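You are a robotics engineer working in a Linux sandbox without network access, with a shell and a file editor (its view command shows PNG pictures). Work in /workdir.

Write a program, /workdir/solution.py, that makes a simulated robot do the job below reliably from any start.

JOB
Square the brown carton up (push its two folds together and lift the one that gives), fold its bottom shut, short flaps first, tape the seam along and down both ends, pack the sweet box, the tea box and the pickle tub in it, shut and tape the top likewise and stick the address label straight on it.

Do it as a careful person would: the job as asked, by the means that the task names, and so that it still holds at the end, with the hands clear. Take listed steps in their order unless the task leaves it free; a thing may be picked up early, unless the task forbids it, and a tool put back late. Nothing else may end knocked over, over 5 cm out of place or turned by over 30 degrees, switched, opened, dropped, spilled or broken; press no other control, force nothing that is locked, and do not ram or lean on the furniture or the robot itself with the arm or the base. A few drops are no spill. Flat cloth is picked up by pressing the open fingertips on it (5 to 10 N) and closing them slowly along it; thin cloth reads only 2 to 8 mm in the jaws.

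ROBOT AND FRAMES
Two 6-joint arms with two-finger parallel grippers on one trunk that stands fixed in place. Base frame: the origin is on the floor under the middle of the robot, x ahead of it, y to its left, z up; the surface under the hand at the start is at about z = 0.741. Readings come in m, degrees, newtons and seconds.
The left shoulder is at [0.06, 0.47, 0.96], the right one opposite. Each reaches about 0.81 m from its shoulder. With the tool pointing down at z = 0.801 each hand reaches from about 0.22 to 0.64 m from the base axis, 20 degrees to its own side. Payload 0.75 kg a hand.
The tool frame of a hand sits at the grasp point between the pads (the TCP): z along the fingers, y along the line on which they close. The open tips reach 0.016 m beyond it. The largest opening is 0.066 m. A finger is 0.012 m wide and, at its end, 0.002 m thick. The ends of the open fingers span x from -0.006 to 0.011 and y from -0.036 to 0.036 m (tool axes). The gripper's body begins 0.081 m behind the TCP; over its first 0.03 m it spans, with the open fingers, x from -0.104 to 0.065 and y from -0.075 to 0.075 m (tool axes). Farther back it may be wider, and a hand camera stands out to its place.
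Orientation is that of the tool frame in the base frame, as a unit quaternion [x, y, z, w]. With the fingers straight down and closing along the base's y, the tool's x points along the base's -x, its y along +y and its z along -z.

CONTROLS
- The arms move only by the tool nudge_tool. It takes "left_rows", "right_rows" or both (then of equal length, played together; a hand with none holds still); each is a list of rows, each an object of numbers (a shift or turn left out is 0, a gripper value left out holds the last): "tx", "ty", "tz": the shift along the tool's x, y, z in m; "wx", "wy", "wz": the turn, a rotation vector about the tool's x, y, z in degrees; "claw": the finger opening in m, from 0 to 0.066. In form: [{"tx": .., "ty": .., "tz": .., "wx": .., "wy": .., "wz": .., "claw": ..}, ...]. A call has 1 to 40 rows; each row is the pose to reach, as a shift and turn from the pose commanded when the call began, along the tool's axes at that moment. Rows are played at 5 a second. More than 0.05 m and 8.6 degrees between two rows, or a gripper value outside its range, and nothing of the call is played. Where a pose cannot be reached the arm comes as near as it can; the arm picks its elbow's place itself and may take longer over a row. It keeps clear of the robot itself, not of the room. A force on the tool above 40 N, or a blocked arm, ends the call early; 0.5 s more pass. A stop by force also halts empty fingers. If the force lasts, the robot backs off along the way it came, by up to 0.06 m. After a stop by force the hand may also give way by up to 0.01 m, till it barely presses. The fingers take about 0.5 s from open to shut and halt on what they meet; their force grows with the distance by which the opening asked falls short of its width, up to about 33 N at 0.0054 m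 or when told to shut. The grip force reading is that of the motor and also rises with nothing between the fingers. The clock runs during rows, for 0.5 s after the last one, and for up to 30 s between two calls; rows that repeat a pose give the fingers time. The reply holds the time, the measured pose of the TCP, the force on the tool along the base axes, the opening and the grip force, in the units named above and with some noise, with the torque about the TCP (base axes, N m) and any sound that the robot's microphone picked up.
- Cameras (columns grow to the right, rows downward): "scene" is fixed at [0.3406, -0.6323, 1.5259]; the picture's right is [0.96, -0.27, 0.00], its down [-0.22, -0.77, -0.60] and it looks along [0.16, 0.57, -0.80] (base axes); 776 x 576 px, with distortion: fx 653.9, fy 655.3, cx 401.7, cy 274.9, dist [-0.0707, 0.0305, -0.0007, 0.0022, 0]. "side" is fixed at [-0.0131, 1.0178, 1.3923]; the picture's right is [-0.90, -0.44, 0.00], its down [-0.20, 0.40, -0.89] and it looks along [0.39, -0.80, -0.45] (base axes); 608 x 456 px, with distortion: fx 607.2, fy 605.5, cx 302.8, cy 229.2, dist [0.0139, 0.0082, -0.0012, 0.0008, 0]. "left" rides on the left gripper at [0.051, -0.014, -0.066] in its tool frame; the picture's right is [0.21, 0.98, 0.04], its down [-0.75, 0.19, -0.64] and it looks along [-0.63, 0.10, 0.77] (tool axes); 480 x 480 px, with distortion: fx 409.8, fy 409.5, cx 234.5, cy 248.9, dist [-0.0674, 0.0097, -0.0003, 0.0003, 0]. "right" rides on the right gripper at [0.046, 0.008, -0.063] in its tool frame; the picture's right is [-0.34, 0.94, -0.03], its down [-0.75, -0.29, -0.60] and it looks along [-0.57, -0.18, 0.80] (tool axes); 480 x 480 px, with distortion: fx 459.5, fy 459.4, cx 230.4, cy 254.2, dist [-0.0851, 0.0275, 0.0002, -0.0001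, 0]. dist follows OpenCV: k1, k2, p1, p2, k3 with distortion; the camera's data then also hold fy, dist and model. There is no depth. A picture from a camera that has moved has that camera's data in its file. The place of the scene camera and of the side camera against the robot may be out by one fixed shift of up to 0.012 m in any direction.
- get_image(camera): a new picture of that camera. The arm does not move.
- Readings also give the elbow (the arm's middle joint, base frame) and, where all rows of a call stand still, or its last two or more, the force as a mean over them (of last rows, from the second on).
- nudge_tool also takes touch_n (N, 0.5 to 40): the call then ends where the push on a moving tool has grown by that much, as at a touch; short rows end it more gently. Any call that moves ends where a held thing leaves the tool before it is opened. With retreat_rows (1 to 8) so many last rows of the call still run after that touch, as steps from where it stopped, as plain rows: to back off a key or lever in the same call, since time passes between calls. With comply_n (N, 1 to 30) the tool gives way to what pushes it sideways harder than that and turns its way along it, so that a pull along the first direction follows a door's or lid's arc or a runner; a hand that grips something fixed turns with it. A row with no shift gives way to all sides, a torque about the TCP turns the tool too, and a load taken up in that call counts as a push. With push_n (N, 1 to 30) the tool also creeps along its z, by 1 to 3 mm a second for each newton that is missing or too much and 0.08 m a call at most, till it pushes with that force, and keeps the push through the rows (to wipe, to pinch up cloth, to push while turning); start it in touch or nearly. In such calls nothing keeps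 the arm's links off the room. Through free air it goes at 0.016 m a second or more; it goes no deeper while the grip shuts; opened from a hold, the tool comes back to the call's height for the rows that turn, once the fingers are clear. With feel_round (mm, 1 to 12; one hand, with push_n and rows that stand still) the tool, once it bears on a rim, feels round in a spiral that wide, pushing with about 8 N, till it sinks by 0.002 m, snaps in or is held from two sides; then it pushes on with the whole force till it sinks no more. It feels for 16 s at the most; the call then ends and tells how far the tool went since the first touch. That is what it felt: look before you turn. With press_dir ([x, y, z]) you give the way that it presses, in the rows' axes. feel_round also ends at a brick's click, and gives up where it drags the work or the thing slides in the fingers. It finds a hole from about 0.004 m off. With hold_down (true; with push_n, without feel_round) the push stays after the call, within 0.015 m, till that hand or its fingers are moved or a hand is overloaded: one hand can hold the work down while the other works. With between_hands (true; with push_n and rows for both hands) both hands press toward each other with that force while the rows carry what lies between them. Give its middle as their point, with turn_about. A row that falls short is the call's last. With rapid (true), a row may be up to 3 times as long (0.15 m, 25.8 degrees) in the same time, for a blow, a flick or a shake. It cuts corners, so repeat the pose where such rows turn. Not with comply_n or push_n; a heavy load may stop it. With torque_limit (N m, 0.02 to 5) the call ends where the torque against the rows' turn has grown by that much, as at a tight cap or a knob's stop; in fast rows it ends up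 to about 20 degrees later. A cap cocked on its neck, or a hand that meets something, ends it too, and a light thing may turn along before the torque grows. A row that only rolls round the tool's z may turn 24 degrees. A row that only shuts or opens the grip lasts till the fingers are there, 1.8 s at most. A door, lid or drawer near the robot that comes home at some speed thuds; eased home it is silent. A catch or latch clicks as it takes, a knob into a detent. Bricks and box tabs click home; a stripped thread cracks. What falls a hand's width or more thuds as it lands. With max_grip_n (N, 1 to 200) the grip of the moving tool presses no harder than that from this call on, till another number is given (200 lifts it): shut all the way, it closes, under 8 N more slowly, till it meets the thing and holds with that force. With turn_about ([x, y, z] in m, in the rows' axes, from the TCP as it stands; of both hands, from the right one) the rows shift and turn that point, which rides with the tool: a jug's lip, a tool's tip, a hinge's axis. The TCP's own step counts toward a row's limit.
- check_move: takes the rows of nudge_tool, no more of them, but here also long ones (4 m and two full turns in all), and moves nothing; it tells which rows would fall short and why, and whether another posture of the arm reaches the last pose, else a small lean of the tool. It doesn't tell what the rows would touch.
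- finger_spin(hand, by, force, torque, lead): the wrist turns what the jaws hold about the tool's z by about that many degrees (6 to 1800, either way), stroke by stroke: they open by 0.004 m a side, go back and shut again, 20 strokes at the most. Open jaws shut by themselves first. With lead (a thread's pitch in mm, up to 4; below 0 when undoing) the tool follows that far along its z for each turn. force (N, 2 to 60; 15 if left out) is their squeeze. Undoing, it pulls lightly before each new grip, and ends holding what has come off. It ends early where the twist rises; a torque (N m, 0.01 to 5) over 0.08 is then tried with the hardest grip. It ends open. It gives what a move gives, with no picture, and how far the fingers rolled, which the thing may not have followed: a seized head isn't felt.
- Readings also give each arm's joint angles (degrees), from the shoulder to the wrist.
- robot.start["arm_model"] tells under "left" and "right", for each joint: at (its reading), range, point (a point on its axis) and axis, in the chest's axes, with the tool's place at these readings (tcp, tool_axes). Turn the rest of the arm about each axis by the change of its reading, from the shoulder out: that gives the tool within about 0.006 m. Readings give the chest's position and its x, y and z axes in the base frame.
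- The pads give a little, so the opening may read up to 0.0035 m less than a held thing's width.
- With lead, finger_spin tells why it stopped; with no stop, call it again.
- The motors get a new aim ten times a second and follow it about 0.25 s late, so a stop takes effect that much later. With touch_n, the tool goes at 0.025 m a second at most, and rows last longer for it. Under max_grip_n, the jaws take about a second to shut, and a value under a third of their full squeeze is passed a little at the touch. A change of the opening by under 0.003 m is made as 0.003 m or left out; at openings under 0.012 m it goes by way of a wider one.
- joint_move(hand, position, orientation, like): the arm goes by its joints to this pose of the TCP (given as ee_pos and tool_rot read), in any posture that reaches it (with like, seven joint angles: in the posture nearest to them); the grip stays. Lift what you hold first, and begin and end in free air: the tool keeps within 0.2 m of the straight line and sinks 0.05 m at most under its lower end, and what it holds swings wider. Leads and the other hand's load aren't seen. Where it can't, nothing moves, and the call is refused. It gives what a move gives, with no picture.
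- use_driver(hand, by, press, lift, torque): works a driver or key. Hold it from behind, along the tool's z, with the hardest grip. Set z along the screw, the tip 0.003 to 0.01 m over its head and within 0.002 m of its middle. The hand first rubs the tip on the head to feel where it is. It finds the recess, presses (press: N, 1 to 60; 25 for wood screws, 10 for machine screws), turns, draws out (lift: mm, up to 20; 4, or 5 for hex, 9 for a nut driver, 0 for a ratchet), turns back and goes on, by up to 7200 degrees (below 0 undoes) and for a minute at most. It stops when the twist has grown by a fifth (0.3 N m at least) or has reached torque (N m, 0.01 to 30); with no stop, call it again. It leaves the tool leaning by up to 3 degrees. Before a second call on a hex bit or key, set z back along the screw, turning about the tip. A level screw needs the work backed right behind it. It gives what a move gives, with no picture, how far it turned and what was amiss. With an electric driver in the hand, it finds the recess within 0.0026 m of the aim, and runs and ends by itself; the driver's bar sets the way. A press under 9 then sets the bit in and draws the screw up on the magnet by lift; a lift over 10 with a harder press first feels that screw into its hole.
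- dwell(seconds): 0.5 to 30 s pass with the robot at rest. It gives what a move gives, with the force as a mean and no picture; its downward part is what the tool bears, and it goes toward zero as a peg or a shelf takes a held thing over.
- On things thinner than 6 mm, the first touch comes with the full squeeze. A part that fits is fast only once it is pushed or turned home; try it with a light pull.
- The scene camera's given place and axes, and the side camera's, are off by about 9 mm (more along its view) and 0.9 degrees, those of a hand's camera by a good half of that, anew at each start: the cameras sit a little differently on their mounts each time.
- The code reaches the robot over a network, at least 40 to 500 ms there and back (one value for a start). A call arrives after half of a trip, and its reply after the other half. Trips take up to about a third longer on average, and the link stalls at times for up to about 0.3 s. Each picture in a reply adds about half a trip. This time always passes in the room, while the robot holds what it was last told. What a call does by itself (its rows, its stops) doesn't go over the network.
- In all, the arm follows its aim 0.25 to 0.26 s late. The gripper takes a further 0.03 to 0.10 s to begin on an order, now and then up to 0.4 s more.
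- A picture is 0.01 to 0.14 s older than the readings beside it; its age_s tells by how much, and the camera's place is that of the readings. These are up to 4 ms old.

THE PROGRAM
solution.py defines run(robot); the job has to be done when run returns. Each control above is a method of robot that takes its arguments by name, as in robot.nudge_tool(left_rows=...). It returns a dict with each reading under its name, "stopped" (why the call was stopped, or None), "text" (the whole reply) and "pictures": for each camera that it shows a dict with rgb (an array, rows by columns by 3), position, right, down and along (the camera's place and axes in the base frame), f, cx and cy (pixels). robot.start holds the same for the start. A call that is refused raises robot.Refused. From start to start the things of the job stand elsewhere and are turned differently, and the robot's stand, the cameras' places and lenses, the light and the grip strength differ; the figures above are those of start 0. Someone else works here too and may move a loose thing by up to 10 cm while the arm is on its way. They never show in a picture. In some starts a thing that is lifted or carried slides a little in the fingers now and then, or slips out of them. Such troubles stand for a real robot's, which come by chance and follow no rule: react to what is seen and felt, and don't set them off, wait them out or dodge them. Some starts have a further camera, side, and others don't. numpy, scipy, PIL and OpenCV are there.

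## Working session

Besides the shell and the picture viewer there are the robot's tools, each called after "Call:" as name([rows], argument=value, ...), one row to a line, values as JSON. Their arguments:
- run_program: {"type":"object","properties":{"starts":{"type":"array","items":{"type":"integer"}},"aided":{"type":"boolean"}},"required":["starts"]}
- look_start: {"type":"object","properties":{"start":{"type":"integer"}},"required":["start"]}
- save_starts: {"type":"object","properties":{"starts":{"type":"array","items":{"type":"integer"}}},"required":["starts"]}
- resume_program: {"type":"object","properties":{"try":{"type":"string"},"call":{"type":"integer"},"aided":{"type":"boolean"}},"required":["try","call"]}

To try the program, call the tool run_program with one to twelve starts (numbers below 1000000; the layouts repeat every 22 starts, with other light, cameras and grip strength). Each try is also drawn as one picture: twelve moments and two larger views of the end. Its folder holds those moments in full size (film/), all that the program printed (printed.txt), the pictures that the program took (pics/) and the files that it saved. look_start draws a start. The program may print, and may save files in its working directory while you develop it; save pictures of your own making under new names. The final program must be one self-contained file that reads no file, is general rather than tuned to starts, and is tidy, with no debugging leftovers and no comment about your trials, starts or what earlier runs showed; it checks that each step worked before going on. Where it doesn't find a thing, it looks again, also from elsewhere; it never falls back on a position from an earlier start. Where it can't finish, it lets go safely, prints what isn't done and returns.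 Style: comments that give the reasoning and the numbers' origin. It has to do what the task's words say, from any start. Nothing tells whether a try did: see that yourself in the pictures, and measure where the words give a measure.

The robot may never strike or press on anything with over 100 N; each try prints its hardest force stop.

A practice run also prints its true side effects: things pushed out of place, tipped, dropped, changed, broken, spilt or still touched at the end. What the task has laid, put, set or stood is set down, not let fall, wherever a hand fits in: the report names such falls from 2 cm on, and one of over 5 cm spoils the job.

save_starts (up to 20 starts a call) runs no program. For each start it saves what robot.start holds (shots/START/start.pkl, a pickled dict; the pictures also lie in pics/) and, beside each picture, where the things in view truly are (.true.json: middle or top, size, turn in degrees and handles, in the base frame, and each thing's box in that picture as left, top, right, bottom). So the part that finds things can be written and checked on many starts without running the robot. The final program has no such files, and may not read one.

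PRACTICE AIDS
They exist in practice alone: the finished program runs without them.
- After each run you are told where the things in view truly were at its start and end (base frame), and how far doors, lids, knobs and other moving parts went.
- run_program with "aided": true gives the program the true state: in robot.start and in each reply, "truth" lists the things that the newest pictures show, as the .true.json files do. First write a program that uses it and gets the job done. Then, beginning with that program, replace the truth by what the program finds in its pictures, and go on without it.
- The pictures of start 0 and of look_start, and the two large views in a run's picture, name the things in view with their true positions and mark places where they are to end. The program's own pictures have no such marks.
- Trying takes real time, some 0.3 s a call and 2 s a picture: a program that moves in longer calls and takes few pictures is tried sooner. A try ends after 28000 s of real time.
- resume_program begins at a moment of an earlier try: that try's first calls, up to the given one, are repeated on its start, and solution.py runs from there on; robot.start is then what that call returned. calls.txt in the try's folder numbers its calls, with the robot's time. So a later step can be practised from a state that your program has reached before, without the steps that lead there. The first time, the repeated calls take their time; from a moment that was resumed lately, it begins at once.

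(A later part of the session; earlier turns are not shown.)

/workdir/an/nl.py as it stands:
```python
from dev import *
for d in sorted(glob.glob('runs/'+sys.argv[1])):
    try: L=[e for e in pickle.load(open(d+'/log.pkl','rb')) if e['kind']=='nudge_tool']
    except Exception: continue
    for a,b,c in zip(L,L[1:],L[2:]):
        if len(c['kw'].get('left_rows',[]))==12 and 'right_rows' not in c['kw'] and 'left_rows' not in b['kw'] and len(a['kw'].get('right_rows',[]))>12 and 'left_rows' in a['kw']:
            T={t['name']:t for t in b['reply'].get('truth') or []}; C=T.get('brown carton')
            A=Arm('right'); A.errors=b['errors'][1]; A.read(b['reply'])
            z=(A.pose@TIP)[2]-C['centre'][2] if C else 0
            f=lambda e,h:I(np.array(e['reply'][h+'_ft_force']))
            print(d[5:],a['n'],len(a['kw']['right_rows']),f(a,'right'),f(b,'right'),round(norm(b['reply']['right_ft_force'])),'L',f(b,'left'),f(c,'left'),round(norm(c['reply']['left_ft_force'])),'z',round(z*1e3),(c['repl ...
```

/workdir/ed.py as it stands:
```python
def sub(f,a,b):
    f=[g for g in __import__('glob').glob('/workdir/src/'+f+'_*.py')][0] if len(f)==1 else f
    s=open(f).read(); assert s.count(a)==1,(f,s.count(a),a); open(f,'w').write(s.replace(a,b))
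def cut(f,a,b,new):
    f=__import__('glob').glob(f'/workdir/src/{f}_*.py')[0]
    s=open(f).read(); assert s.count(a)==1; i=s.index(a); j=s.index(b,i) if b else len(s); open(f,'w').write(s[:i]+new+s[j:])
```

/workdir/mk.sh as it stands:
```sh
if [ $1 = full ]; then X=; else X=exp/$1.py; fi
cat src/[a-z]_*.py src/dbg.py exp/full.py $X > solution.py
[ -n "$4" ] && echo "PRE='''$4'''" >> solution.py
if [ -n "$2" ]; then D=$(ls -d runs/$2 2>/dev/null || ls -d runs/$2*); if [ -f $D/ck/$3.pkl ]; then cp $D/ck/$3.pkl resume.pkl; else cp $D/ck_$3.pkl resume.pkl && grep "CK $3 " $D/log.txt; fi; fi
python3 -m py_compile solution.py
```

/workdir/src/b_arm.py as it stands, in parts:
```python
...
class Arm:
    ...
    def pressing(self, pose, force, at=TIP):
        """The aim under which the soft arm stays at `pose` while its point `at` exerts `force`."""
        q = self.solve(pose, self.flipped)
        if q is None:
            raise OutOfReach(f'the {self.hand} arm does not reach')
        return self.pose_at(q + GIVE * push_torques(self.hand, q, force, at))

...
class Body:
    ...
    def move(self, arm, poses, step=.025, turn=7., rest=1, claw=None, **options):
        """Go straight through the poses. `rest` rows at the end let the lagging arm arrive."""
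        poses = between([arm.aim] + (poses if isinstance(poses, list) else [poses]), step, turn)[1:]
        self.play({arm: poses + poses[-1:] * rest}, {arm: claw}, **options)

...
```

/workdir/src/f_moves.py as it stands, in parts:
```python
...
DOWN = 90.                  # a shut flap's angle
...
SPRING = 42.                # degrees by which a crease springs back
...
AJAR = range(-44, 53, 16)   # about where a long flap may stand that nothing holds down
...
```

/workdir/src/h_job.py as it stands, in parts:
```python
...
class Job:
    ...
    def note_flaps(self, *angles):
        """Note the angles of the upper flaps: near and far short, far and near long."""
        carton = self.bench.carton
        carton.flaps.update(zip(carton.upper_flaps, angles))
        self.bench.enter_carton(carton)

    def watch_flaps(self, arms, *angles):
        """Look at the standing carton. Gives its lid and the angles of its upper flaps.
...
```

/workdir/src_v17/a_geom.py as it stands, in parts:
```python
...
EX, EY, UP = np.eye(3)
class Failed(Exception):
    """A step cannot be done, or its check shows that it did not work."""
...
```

```bash
cd /workdir && (./py an/nl.py '091_*'; ./py an/nl.py '084_*'; ./py an/nl.py '081_*') 2>&1 | cut -c1-140
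```

```text
091_start121 279 26 [-8,-8,18] [-8,-10,18] 22 L [-5,8,26] [-6,19,31] 36 z 57 
091_start121 522 29 [-10,-11,25] [-8,-13,25] 30 L [-3,7,21] [-6,19,28] 34 z 56 
091_start134 261 26 [-8,-8,20] [-8,-10,18] 23 L [-4,8,24] [-5,17,27] 33 z 53 
091_start134 501 29 [-9,-9,19] [-10,-11,21] 25 L [-4,8,21] [-7,17,31] 36 z 54 
091_start151 235 27 [-6,-7,20] [-8,-10,19] 23 L [-4,6,24] [-7,18,28] 34 z 58 
091_start151 475 29 [-10,-12,23] [-11,-13,21] 27 L [-5,8,24] [-6,16,32] 36 z 57 
091_start153 318 26 [-4,-7,22] [-3,-6,21] 22 L [-2,0,22] [-7,20,25] 33 z 58 
091_start153 581 29 [-8,-10,21] [-11,-12,21] 26 L [-4,3,22] [-7,14,30] 34 z 58 
091_start159 220 26 [-6,-6,16] [-7,-6,16] 18 L [-4,7,22] [-7,18,30] 36 z 55 
091_start159 491 30 [-8,-6,16] [-7,-6,16] 18 L [-4,9,21] [-6,14,31] 35 z 57 
091_start185 236 27 [-8,-6,17] [-4,-4,16] 17 L [-4,5,20] [-7,15,27] 31 z 59 
091_start185 481 29 [-9,-11,19] [-7,-9,18] 21 L [-8,6,26] [-8,12,30] 33 z 59 
091_start188 263 27 [-8,-8,19] [-8,-8,17] 20 L [-6,8,23] [-9,18,27] 34 z 54 
091_start188 502 29 [-9,-9,20] [-11,-10,19] 24 L [-8,8,24] [-8,13,28] 32 z 54 
091_start189 263 27 [-8,-6,18] [-6,-7,17] 20 L [-6,7,25] [-7,16,27] 32 z 58 
091_start189 521 29 [-10,-11,21] [-9,-9,18] 22 L [-7,9,23] [-9,17,31] 36 z 58 
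091_start191 286 26 [-8,-8,17] [-8,-8,16] 19 L [-4,6,23] [-7,16,28] 33 z 58 
091_start191 562 29 [-8,-7,18] [-9,-9,18] 22 L [-3,2,19] [-5,13,30] 33 z 59 
091_start204 296 26 [-6,-4,17] [-5,-3,15] 16 L [-3,5,22] [-4,12,26] 29 z 56 
091_start204 546 26 [-4,-4,2] [-5,-4,2] 7 L [-3,4,22] [-4,10,30] 32 z 40 
084_start101 255 27 [-6,-4,17] [-7,-7,15] 18 L [-4,6,21] [-8,14,26] 31 z 57 
084_start101 493 30 [-6,-7,18] [-9,-9,18] 22 L [-5,5,22] [-8,13,29] 33 z 57 
084_start102 247 26 [-8,-8,19] [-9,-9,18] 22 L [-4,5,22] [-6,17,28] 33 z 57 
084_start102 491 29 [-10,-12,22] [-10,-13,22] 27 L [-6,11,22] [-6,15,31] 35 z 57 
084_start104 282 26 [-6,-6,18] [-8,-7,15] 18 L [-5,6,23] [-6,16,28] 32 z 53 
084_start104 529 29 [-6,-7,16] [-5,-6,15] 17 L [-5,6,21] [-6,14,28] 32 z 53 
084_start105 281 26 [-6,-7,18] [-8,-7,17] 20 L [-4,7,23] [-6,15,28] 32 z 57 
084_start105 523 29 [-8,-10,22] [-10,-11,21] 26 L [-6,6,22] [-6,13,29] 32 z 57 
084_start106 248 26 [-6,-6,16] [-6,-6,16] 18 L [-5,6,21] [-6,15,26] 31 z 57 
084_start106 496 29 [-13,-13,23] [-10,-12,22] 27 L [-5,5,21] [-6,13,29] 33 z 57 
084_start107 276 26 [-4,-5,18] [-5,-4,17] 18 L [-3,4,24] [-7,17,28] 33 z 59 
084_start107 527 29 [-11,-11,24] [-10,-13,22] 27 L [-4,4,22] [-4,12,28] 31 z 59 
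084_start110 238 27 [-6,-5,17] [-6,-6,16] 18 L [-4,4,22] [-7,16,27] 32 z 57 
084_start110 482 29 [-12,-12,21] [-11,-12,20] 26 L [-7,5,20] [-7,14,29] 33 z 57 
084_start114 288 27 [-6,-4,19] [-9,-6,19] 22 L [-5,6,23] [-7,18,27] 33 z 56 
084_start114 524 30 [-14,-16,25] [-15,-14,24] 32 L [-6,7,22] [-8,14,30] 34 z 56 
084_start115 217 26 [-6,-6,18] [-7,-6,18] 20 L [-5,8,24] [-4,15,27] 31 z 56 
084_start115 455 29 [-8,-11,21] [-11,-11,20] 25 L [-6,7,24] [-6,14,30] 34 z 56 
084_start116 288 26 [-6,-6,17] [-7,-6,15] 18 L [-3,4,21] [-5,14,27] 31 z 56 
084_start116 546 29 [-11,-12,20] [-13,-13,22] 28 L [-6,8,24] [-7,14,30] 33 z 56 
084_start119 248 27 [-6,-4,15] [-5,-4,14] 15 L [-4,5,21] [-6,14,25] 29 z 59 
084_start119 494 29 [-9,-10,17] [-9,-10,18] 22 L [-6,9,21] [-6,11,28] 31 z 58 
084_start87 282 26 [-8,-7,18] [-5,-5,17] 18 L [-4,5,22] [-6,16,27] 32 z 59 
084_start87 525 29 [-12,-15,25] [-12,-14,22] 29 L [-5,6,22] [-6,14,29] 32 z 59 
081_start33 279 26 [-5,-5,18] [-5,-4,16] 17 L [-4,5,23] [-4,14,28] 31 z 56 
081_start33 515 29 [-8,-7,19] [-8,-7,19] 22 L [-5,11,22] [-6,18,29] 35 z 55 
081_start47 233 26 [-8,-10,22] [-8,-10,20] 23 L [-4,5,25] [-7,18,28] 34 z 59 
081_start47 473 29 [-13,-15,25] [-12,-15,26] 33 L [-4,5,23] [-7,15,29] 33 z 59 
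081_start52 296 26 [-7,-8,20] [-6,-8,19] 22 L [-4,7,21] [-4,15,27] 31 z 58 
081_start64 252 26 [-7,-9,21] [-8,-8,21] 24 L [-3,6,20] [-6,17,27] 32 z 59 
081_start73 288 26 [-5,-4,18] [-8,-6,18] 21 L [-4,5,25] [-6,18,29] 35 z 55 
081_start73 525 29 [-7,-6,18] [-5,-7,20] 21 L [-3,3,21] [-6,16,29] 34 z 56 
081_start74 470 26 [-3,-7,21] [-3,-7,20] 22 L [-4,4,21] [-6,19,28] 34 z 58 
081_start74 702 29 [-12,-14,30] [-12,-14,28] 33 L [-4,4,20] [-6,15,28] 33 z 57 
081_start76 257 27 [-8,-6,20] [-6,-6,19] 21 L [-4,6,22] [-9,19,27] 34 z 56 
081_start76 503 29 [-14,-13,23] [-14,-12,22] 28 L [-7,8,22] [-6,10,27] 30 z 55 
081_start81 258 26 [-7,-5,18] [-8,-6,18] 21 L [-4,5,21] [-8,17,27] 33 z 58 
081_start81 490 29 [-10,-13,23] [-10,-13,23] 28 L [-4,6,20] [-4,13,28] 31 z 59 
081_start82 291 26 [-6,-9,20] [-8,-9,20] 24 L [-5,5,24] [-7,17,30] 35 z 57 
081_start82 546 29 [-8,-11,24] [-10,-12,24] 29 L [-5,4,22] [-5,11,26] 29 z 58 
081_start86 258 27 [-5,-7,19] [-6,-8,20] 23 L [-4,6,21] [-6,18,26] 32 z 56 
081_start90 231 26 [-7,-6,21] [-7,-7,20] 23 L [-5,7,24] [-5,18,29] 34 z 57 
081_start90 490 29 [-10,-12,28] [-9,-12,26] 29 L [-4,5,23] [-6,19,30] 36 z 57 
```

```bash
cd /workdir && cat src/b_arm.py
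```

```text
# ======================================================================== moving

SAG = np.radians([0, .16, .13, 1., .15, 0])       # how far the soft joints yield, per N m
GIVE = np.radians([.67, .3, .23, .8, .26, 1.])    # the same under a push, which the motors do not offset
ROW_KEYS = ('tx', 'ty', 'tz', 'wx', 'wy', 'wz')


class Arm:
    """One arm's state. Poses are true ones: the readings, corrected by `errors`."""

    def __init__(self, hand):
        self.hand = hand
        # Joint offsets (6, rad), shift and tilt of the arm's foot (3 + 3), and of its camera (3 + 3).
        self.errors = np.zeros(18)
        self.drag = np.zeros(6)         # -1..1: which way each joint's friction last held it back
        self.trim = np.zeros(3)         # added to the aim where the hand came to rest beside it
        self.idle = True                # it may be moved out of the other arm's way
        self.carry(False)

    def carry(self, holding, load=(), weight=(0., TIP)):
        """Note what the hand holds: its boxes, and its weight (N) with the point where that acts, in tool axes."""
        self.holding, self.load, self.weight = holding, load, weight
        self.grasp = self.width if holding else 0.

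    def foot(self):
        base = shoulder(self.hand)
        return Pose(base + self.errors[6:9], from_vec(self.errors[9:12])) @ Pose(-base)

    def pose_at(self, q):
        return self.foot() @ chain(self.hand, q + self.errors[:6])[0]

    def solve(self, pose, flip):
        q = inverse(self.hand, self.foot().inv() @ pose, flip)
        return None if q is None else q - self.errors[:6]

    def read(self, reply):
        self.q = np.radians(np.delete(reply[self.hand + '_joint angles'], 2))
        self.reading = Pose(reply[self.hand + '_ee_pos'], chain(self.hand, self.q)[0].R)
        self.force = np.array(reply.get(self.hand + '_mean force', reply[self.hand + '_ft_force']))
        self.width = reply[self.hand + '_width']

    @property
    def pose(self):
        # The position is read more finely than the joint angles are.
        return self.pose_at(self.q).shifted(self.reading.p - chain(self.hand, self.q)[0].p)

    def order_for(self, q, ease=1.):
        """The pose to order so that the joints, which sag and stick, come to rest at q."""
        self.drag = ease * np.clip(self.drag + np.degrees(q - self.aim_q) / .4, -1, 1)
        self.aim_q = q
        torque = gravity_torques(self.hand, q)
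        friction = np.radians([.2, .12 + .064 * abs(torque[1]), .36, .16, .14, .24])
        lift = GIVE * push_torques(self.hand, q, self.weight[0] * UP, self.weight[1])
        return chain(self.hand, q - SAG * torque + lift + self.drag * friction)[0]

    @property
    def flipped(self):
        return self.aim_q[4] + self.errors[4] < 0

    def pressing(self, pose, force, at=TIP):
        """The aim under which the soft arm stays at `pose` while its point `at` exerts `force`."""
        q = self.solve(pose, self.flipped)
        if q is None:
            raise OutOfReach(f'the {self.hand} arm does not reach')
        return self.pose_at(q + GIVE * push_torques(self.hand, q, force, at))

    def take_stock(self):
        """After a stop the robot orders the pose that it measures, and sags from there."""
        self.aim, self.aim_q, self.drag, self.trim = self.pose, self.q, np.zeros(6), np.zeros(3)
        self.order = self.order_for(self.q)

    def follow(self, poses, flip):
        """Joint angles along the poses in one posture, or None where it does not reach them smoothly."""
        path = []
        for pose in poses:
            q = self.solve(pose, flip)
            # A straight wrist or elbow is avoided: there a small step needs a large turn of the joints.
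            if q is None or (q < JOINT_LOW + .05).any() or (q > JOINT_HIGH - .05).any() or abs(q[4]) < .12 or q[2] < .5:
                return None
            if path and np.abs(q - path[-1]).max() > .9:
                return None
            path.append(q)

    def clearance(self, q, opening, solids, finger_solids=None, load=None):
        """The least gap between the arm and the solids. The fingers may be given solids of their own."""
        tool, joints, _ = chain(self.hand, q + self.errors[:6])
        tool = self.foot() @ tool
        links = link_points(joints)
        gaps = solids.distance(np.concatenate([links, tool @ BODY_POINTS]))
        gaps[:len(links)] -= LINK_RADIUS
        near = finger_points(round(opening, 3))
        if load is not None:
            near = np.concatenate([near, load])
        return float(min(gaps.min(), (finger_solids or solids).distance(tool @ near).min()))

    def boxes(self, q=None, opening=None):
        q = self.q if q is None else q
        own = arm_boxes(self.hand, q + self.errors[:6], self.width if opening is None else opening)
        return [b.moved(self.foot()) for b in own] + [b.moved(self.pose_at(q)) for b in self.load]


class Body:
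    """Both arms: straight moves by rows, and moves by the joints round what is in the way."""

    def __init__(self, robot):
        self.robot = robot
        self.left, self.right = self.arms = Arm('left'), Arm('right')
        self.things = {}                # name: boxes of all that the arms have to keep clear of
        self.scene_errors = np.zeros(6)     # shift and tilt of the scene camera
        self.casts = {}                 # each camera's colour cast, under its arm (None for the scene camera)
        self.chance = np.random.default_rng(0)
        self.heard = ''                 # the sounds since this was last emptied
        self.note(robot.start)
        for arm in self.arms:
            arm.take_stock()

    def note(self, reply):
        """Take in a reply. Gives why the call fell short, if it did."""
        self.reply = reply
        self.heard += str(reply.get('heard') or '')
        stop = str(reply.get('stopped') or '')
        # Less than this is within what the soft joints give anyway.
        if any(float(m) > .008 or float(deg) > 5 for m, deg in re.findall(r'short by ([\d.]+) m and ([\d.]+) degrees', reply.get('text', ''))):
            stop = stop or 'out of reach'
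        for arm in self.arms:
            arm.read(reply)
            if stop:
                arm.take_stock()
        for arm in self.arms:
            if arm.width < arm.grasp - .012 or arm.holding and f'({arm.hand} hand): the held thing left' in stop:
                name = arm.holding.name
                arm.carry(False)
                raise Missed(f'the {name} slipped out of the hand')
        return stop

    def other(self, arm):
        return self.right if arm is self.left else self.left

    def solids(self, arm=None, without=(), extra=()):
        """What stands in the room; for an arm, the other arm as well."""
        boxes = TRUNK + [b for name, bs in self.things.items() if name not in without for b in bs] + list(extra)
        return Solids(boxes + (self.other(arm).boxes() if arm else []))

    def play(self, rows, claws, ease=1., **options):
        """Play one pose a row for each arm in `rows`."""
        first, count = 0, len(next(iter(rows.values())))
        while first < count:
            angles = {arm: [arm.solve(pose.shifted(arm.trim), arm.flipped)
                            for pose in poses[first:first + 40]] for arm, poses in rows.items()}
            if any(q is None or (q < JOINT_LOW).any() or (q > JOINT_HIGH).any() for path in angles.values() for q in path):
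                raise OutOfReach('an arm does not reach')
            call = {}
            for arm, path in angles.items():
                start = arm.order.inv()
                steps = [start @ arm.order_for(q, ease) for q in path]
                arm.order, arm.aim = arm.order @ steps[-1], rows[arm][first + len(path) - 1]
                call[arm.hand + '_rows'] = [
                    dict(zip(ROW_KEYS, [*s.p.tolist(), *np.degrees(to_vec(s.R)).tolist()])) for s in steps]
                if claws.get(arm) is not None:
                    for row, claw in zip(call[arm.hand + '_rows'], np.broadcast_to(claws[arm], count)[first:]):
                        row['claw'] = float(claw)
            stop = self.note(self.robot.nudge_tool(**call, **options))
            # Card that slides off both fingers is reported as lost even if the hand only pushed it.
            if slid := re.search(r'in row (\d+) .* the held thing left', stop):
                first += int(slid[1])
                self.move_both({arm: [poses[first - 1]] for arm, poses in rows.items()}, rest=0)
            elif stop:
                raise Stopped(f'a move was stopped: {stop}')
            else:
                first += 40

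    def move(self, arm, poses, step=.025, turn=7., rest=1, claw=None, **options):
        """Go straight through the poses. `rest` rows at the end let the lagging arm arrive."""
        poses = between([arm.aim] + (poses if isinstance(poses, list) else [poses]), step, turn)[1:]
        self.play({arm: poses + poses[-1:] * rest}, {arm: claw}, **options)

    def move_both(self, ways, step=.025, turn=7., rest=1, **options):
        """As move, for both arms in step; `ways` gives each as many poses."""
        rows = {arm: [arm.aim] for arm in ways}
        for goals in zip(*ways.values()):
            pairs = [(rows[arm][-1], goal) for arm, goal in zip(ways, goals)]
            n = max(len(between(pair, step, turn)) - 1 for pair in pairs)
            for arm, (a, b) in zip(ways, pairs):
                rows[arm] += [a.toward(b, k / n) for k in range(1, n + 1)]
        self.play({arm: r[1:] + r[-1:] * rest for arm, r in rows.items()}, {}, **options)

    def grip(self, arm, opening, **options):
        self.move(arm, arm.aim, rest=3, claw=opening, **options)
        return arm.width

    def settle(self, *arms):
        """Take out most of what the hands, in free air, still lie off their aims."""
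        for arm in arms:
            arm.trim = np.clip(arm.trim + .75 * (arm.aim.p - arm.pose.p), -.012, .012)
        self.move_both({arm: [arm.aim] for arm in arms})

    def creep(self, arm, goal, stages=3):
        """Go straight to the goal in stages, and before each take out what the hand lies beside its line."""
        start, way = arm.aim, unit(goal.p - arm.aim.p)
        for k in range(1, stages + 1):
            off = arm.aim.p - arm.pose.p
            arm.trim = np.clip(arm.trim + .75 * (off - way * (off @ way)), -.012, .012)
            self.move(arm, start.toward(goal, k / stages), step=.008)

    def wait(self, seconds):
        self.note(self.robot.dwell(seconds=seconds))

    def route(self, arm, goal, margin):
        """Joint angles to pass on the way to `goal`: none, or the shortest free one of many random detours."""
        solids, load, start = self.solids(arm), skin_of(arm.load), arm.q
        lever = np.array([.6, .6, .45, .2, .25, .14]) + (.1 if arm.load else 0)    # metres swept per radian

        def gap(q):
            return arm.clearance(q, arm.width, solids, load=load)

        ends = [(q, gap(q) - .002) for q in (start, goal)]

        def free(a, b):
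            n = int(norm((b - a) * lever) / .02) + 2
            for k in sorted(range(1, n + 1), key=lambda k: -(k & -k)):      # coarse steps first
                q = a + (b - a) * k / n
                # The ends may lie nearer to things than the margin; it grows with the way from them.
                if gap(q) < min(margin, *(g + growth * norm((q - end) * lever) for end, g in ends)):
                    return False
            return True

        def detour(q):
            return np.clip(q + self.chance.normal([0, -.3, -.1, 0, 0, 0], [.3, .25, .3, .4, .4, .4]) * self.chance.uniform(.2, 1.5),
                           JOINT_LOW + .1, JOINT_HIGH - .1)

        def way_out(q):
            """The roomiest of some places to which the hand can go straight from q."""
            paths = [arm.follow([arm.pose_at(q).back(.03).shifted(shift)], q[4] + arm.errors[4] < 0) for shift in self.chance.normal(.04 * UP, .04, (60, 3))]
            return max([q] + [path[0] for path in paths if path is not None and free(q, path[0])], key=gap)

        def cost(way):
            """What is carried may slip anywhere, so it is best kept low over the table."""
            path = [start, *way, goal]
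            fall = Solids(self.things['table']).distance(np.array([arm.pose_at(q).p for q in path])).max() if arm.holding else 0
            return np.linalg.norm(np.diff(path, axis=0) * lever, axis=1).sum() + 3 * fall

        for count, growth in ((0, .12), (40, .12), (100, .12), (300, .06), (600, .03)):
            first, last = ([way_out(start)], [way_out(goal)]) if count > 40 else ([], [])
            ways = [[]] + [[detour(start + (goal - start) * self.chance.random())] for _ in range(count)]
            ways += [[detour(start), detour(goal)] for _ in range(count)]
            ways = [first + w + last for w in ways if all(q[2] > .5 and abs(q[4]) > .1 and chain(arm.hand, q)[1][3, 0] > .1 for q in w)]
            for way in sorted(ways, key=cost):
                if all(free(a, b) for a, b in zip([start, *way], [*way, goal])):
                    return way
        raise NoRoom(f'no free way for the {arm.hand} arm')

    def go(self, arm, goal, margin=.03):
        """Move by the joints, through free air, to the joint angles `goal`."""
        arm.trim = np.zeros(3)
        for q in self.route(arm, goal, margin) + [goal]:
            self.swing(arm, q)

    def swing(self, arm, q, depth=0):
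        start = arm.aim_q = arm.q
        order = arm.order_for(q)
        try:
            reply = self.robot.joint_move(hand=arm.hand, position=order.p.tolist(), like=np.insert(np.degrees(q), 2, 0).tolist(),
                                          orientation=Rotation.from_matrix(order.R).as_quat().tolist())
        except self.robot.Refused as refusal:
            # joint_move refuses ways that bulge or sink much; their halves do so less.
            if depth == 3:
                raise Failed(f'the {arm.hand} arm cannot go on: {refusal}')
            self.swing(arm, (start + q) / 2, depth + 1)
            self.swing(arm, q, depth + 1)
            return
        arm.aim, arm.order = arm.pose_at(q), order
        if self.note(reply):
            raise Stopped(f'the {arm.hand} arm was stopped on its way')

    def park(self, arm):
        """Fold the arm up over its own side of the trunk, out of the other's way."""
        self.go(arm, np.radians([5, -35, 105, 0, 85, 0]))
        arm.idle = True

    def choose(self, move, ignored=(), alone=False, enough=.02):
        """The best option of a move that the arm can follow, as (joint angles, poses, ...).

        Costs count in metres of clearance, and more clearance than `enough` earns nothing.
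        """
        arm, best, best_score = getattr(self, move.hand), None, -np.inf
        solids = [self.solids(None if alone else arm, (*ignored, *move.ignores, *more)) for more in ((), move.touches)]
        load = skin_of(move.load)
        for option in sorted(move.options, key=lambda o: o[0]):
            if enough - option[0] <= best_score:
                break
            poses = between(option[1], .04, 12.)
            for flip in (False, True):
                path = arm.follow(poses, flip)
                if path is None:
                    continue
                cost = option[0] + .0005 * np.abs(path[0] - arm.q).max() + .02 * max(0., .45 - np.abs(path[:, 4]).min())
                gap = enough
                for q in path[::-1]:
                    gap = min(gap, arm.clearance(q, move.opening, *solids, load))
                    if gap < move.least or gap - cost <= best_score:
                        break
                else:
                    best, best_score = (path, *option[1:]), gap - cost
        if best is None:
            raise NoRoom(f'the {arm.hand} arm finds no room for its move')
        return best

    def can(self, move, ignored=()):
        with suppress(NoRoom):
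            return self.choose(move, ignored, alone=True, enough=max(move.least, .006))

    def begin(self, move, margin=.025, alone=False):
        """Bring the hand, opened as the move needs it, to where the move begins. Gives (poses, ...)."""
        arm = getattr(self, move.hand)
        other = self.other(arm)
        try:
            path, *chosen = self.choose(move, alone=alone or other.idle)
        except NoRoom:
            # The shapes that stand for the arm and the things are some millimetres too large.
            move.least -= .007
            path, *chosen = self.choose(move, alone=alone or other.idle)
        if other.idle:
            passing = [*np.linspace(arm.q, path[0], 12), *path]
            if min(arm.clearance(q, OPEN, Solids(other.boxes()), load=skin_of(arm.load)) for q in passing) < .05:
                self.park(other)
        if not arm.holding and abs(arm.width - move.opening) > .003:
            self.grip(arm, move.opening)
        self.go(arm, path[0], margin)
        arm.idle = False
        return chosen


class Move:
    """The ways in which a hand can do something, as options of (cost, poses, ...).

    The whole arm may come near the things that it `ignores`; the fingers and their load may
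    also come near those that it `touches`. To all else the gap is to be `least` or more.
    """

    def __init__(self, hand, opening, options, ignores=(), touches=(), load=(), least=.003):
        self.hand, self.opening, self.options = hand, opening, options
        self.ignores, self.touches, self.load, self.least = ignores, touches, load, least
```

```bash
cd /workdir && cat > /tmp/e.py <<'EOF'
from ed import sub, cut
sub('h',"""        lid, rests = self.watch_flaps([self.right], DOWN, DOWN, DOWN, [DOWN, *AJAR])
        if rests[3] < DOWN - SPRING / 2:
            raise Failed('the near long flap is not down')
        self.note_flaps(DOWN, DOWN, DOWN, DOWN)
""","""        lid, _ = self.watch_flaps([self.right], DOWN, DOWN, DOWN, DOWN)
""")
sub('h',"""        body.move(right, right.pressing(way[-1], -10 * UP))

""","""        body.move(right, right.pressing(way[-1], -10 * UP))
        # With the spring of the flaps, that push reads as 15 N or more.
        if right.force[2] < 6:
            raise Failed('the right hand has missed the near long flap')

""")
EOF
cp /tmp/e.py e_tmp.py && ./py e_tmp.py; rm e_tmp.py; diff -r src_v17 src | grep -v "^Only" | head -220; rm -f resume.pkl; sh mk.sh full
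```

```text
diff -r src_v17/b_arm.py src/b_arm.py
112a113
>         self.casts = {}                 # each camera's colour cast, under its arm (None for the scene camera)
diff -r src_v17/d_sight.py src/d_sight.py
8a9,12
> # Assumed until a camera's cast is known. It errs toward blue, since under too yellow a guess card would not count as card.
> FIRST_CAST = np.array([0, -.08, -.08])
> 
> 
45a50,53
>     @property
>     def cast(self):
>         return np.float32(self.body.casts.get(self.arm, FIRST_CAST))
> 
49c57
<         return tones.reshape(*pixels.shape[:-1], 3)
---
>         return tones.reshape(*pixels.shape[:-1], 3) - self.cast
228d235
<         self.casts = {}         # each camera's colour cast
241c248
<         return [self.picture()] if None in self.casts else []
---
>         return [self.picture()] if None in self.body.casts else []
262c269
<         return np.where(view.sees(points)[:, None], view.tones_at(view.pixels(points)) - self.casts.get(view.arm, 0), np.nan)
---
>         return np.where(view.sees(points)[:, None], view.tones_at(view.pixels(points)), np.nan)
266c273
<         for arm in {view.arm for view in views} - set(self.casts):
---
>         for arm in {view.arm for view in views} - set(self.body.casts):
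268c275
<             self.casts[arm] = (np.nanmedian([*seen, CARD_TONE], axis=0) - CARD_TONE) * [0, 1, 1]
---
>             self.body.casts[arm] = FIRST_CAST + (np.nanmedian([*seen, CARD_TONE], axis=0) - CARD_TONE) * [0, 1, 1]
272c279
<         light, red, yellow = cv2.split(cv2.GaussianBlur(view.tones, (0, 0), .7) - np.float32(self.casts.get(view.arm, 0)))
---
>         light, red, yellow = cv2.split(cv2.GaussianBlur(view.tones, (0, 0), .7) - view.cast)
281c288
<         table = warm(view.tones)
---
>         table = warm(view.tones - view.cast)
diff -r src_v17/e_find.py src/e_find.py
218c218,219
<         return self.enter_carton(carton_at(x)) if share > .33 else None
---
>         # The right place finds about half of the edges; a wrong one up to a quarter, by chance.
>         return self.enter_carton(carton_at(x)) if share > .3 else None
262c263
<         tones = view.tones_at(view.pixels(self.carton.lid @ (guess + block((0,), steps, steps)))) - self.sight.casts[view.arm] - CARD_TONE
---
>         tones = view.tones_at(view.pixels(self.carton.lid @ (guess + block((0,), steps, steps)))) - CARD_TONE
diff -r src_v17/f_moves.py src/f_moves.py
157a158,159
> FOLDED = 35.                # a flap that leans in by more than this has been right down
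> AJAR = range(-44, 53, 16)   # about where a long flap may stand that nothing holds down
diff -r src_v17/h_job.py src/h_job.py
70c70
<                      for key, angles in zip(carton.upper_flaps[::-1], [np.arange(-44, 53, 16)] * 2 + [short] * 2)}
---
>                      for key, angles in zip(carton.upper_flaps[::-1], [AJAR] * 2 + [short] * 2)}
380c380,382
<         carton = self.bench.watch(arms, corners=(80, 96) if unsure and self.bench.carton.upper == BOTTOM else (90, 90), flaps=unsure)
---
>         # Shut bottom flaps keep the carton square.
>         square = all(self.bench.carton.flaps[k, BOTTOM] == DOWN for k in range(4))
>         carton = self.bench.watch(arms, corners=(90, 90) if square else (80, 96), flaps=unsure)
403c405
<         if rests[2] < 35:
---
>         if rests[2] < FOLDED:
405c407
<             lid, rests = self.watch_flaps([self.left], DOWN, DOWN, [rests[2]], [rests[3]])
---
>             lid, rests = self.watch_flaps([self.left], DOWN, DOWN, [rests[2]], rests[3])
407c409
<         if rests[3] < 35:
---
>         if rests[3] < FOLDED:
453c455
<         rest = min(rests[2], 35)
---
>         rest = min(rests[2], FOLDED)
460c462
<         lid, rests = self.watch_flaps([right], DOWN, DOWN, DOWN, [rests[3]])
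---
>         lid, rests = self.watch_flaps([right], DOWN, DOWN, DOWN, [rests[3], rests[3] - 15])
467a470,472
>         # With the spring of the flaps, that push reads as 15 N or more.
>         if right.force[2] < 6:
>             raise Failed('the right hand has missed the near long flap')
493a499,505
>     def regain_hold(self):
>         carton = self.bench.carton
>         if min(carton.flaps[key] for key in carton.upper_flaps[2:]) < FOLDED:
>             self.shut()
>         else:
>             self.span()
> 
667c679
<             self.span()
---
>             self.regain_hold()
699,700c711,715
<             bench.watch([self.right])
<             if self.tacked and bench.taped():
---
>             if not self.tacked:
>                 self.check_hold()
>                 continue
>             bench.watch(self.body.arms[::-1])
>             if bench.taped():
702c717
<             if self.tacked and strips == 3:
---
>             if strips == 3:
```

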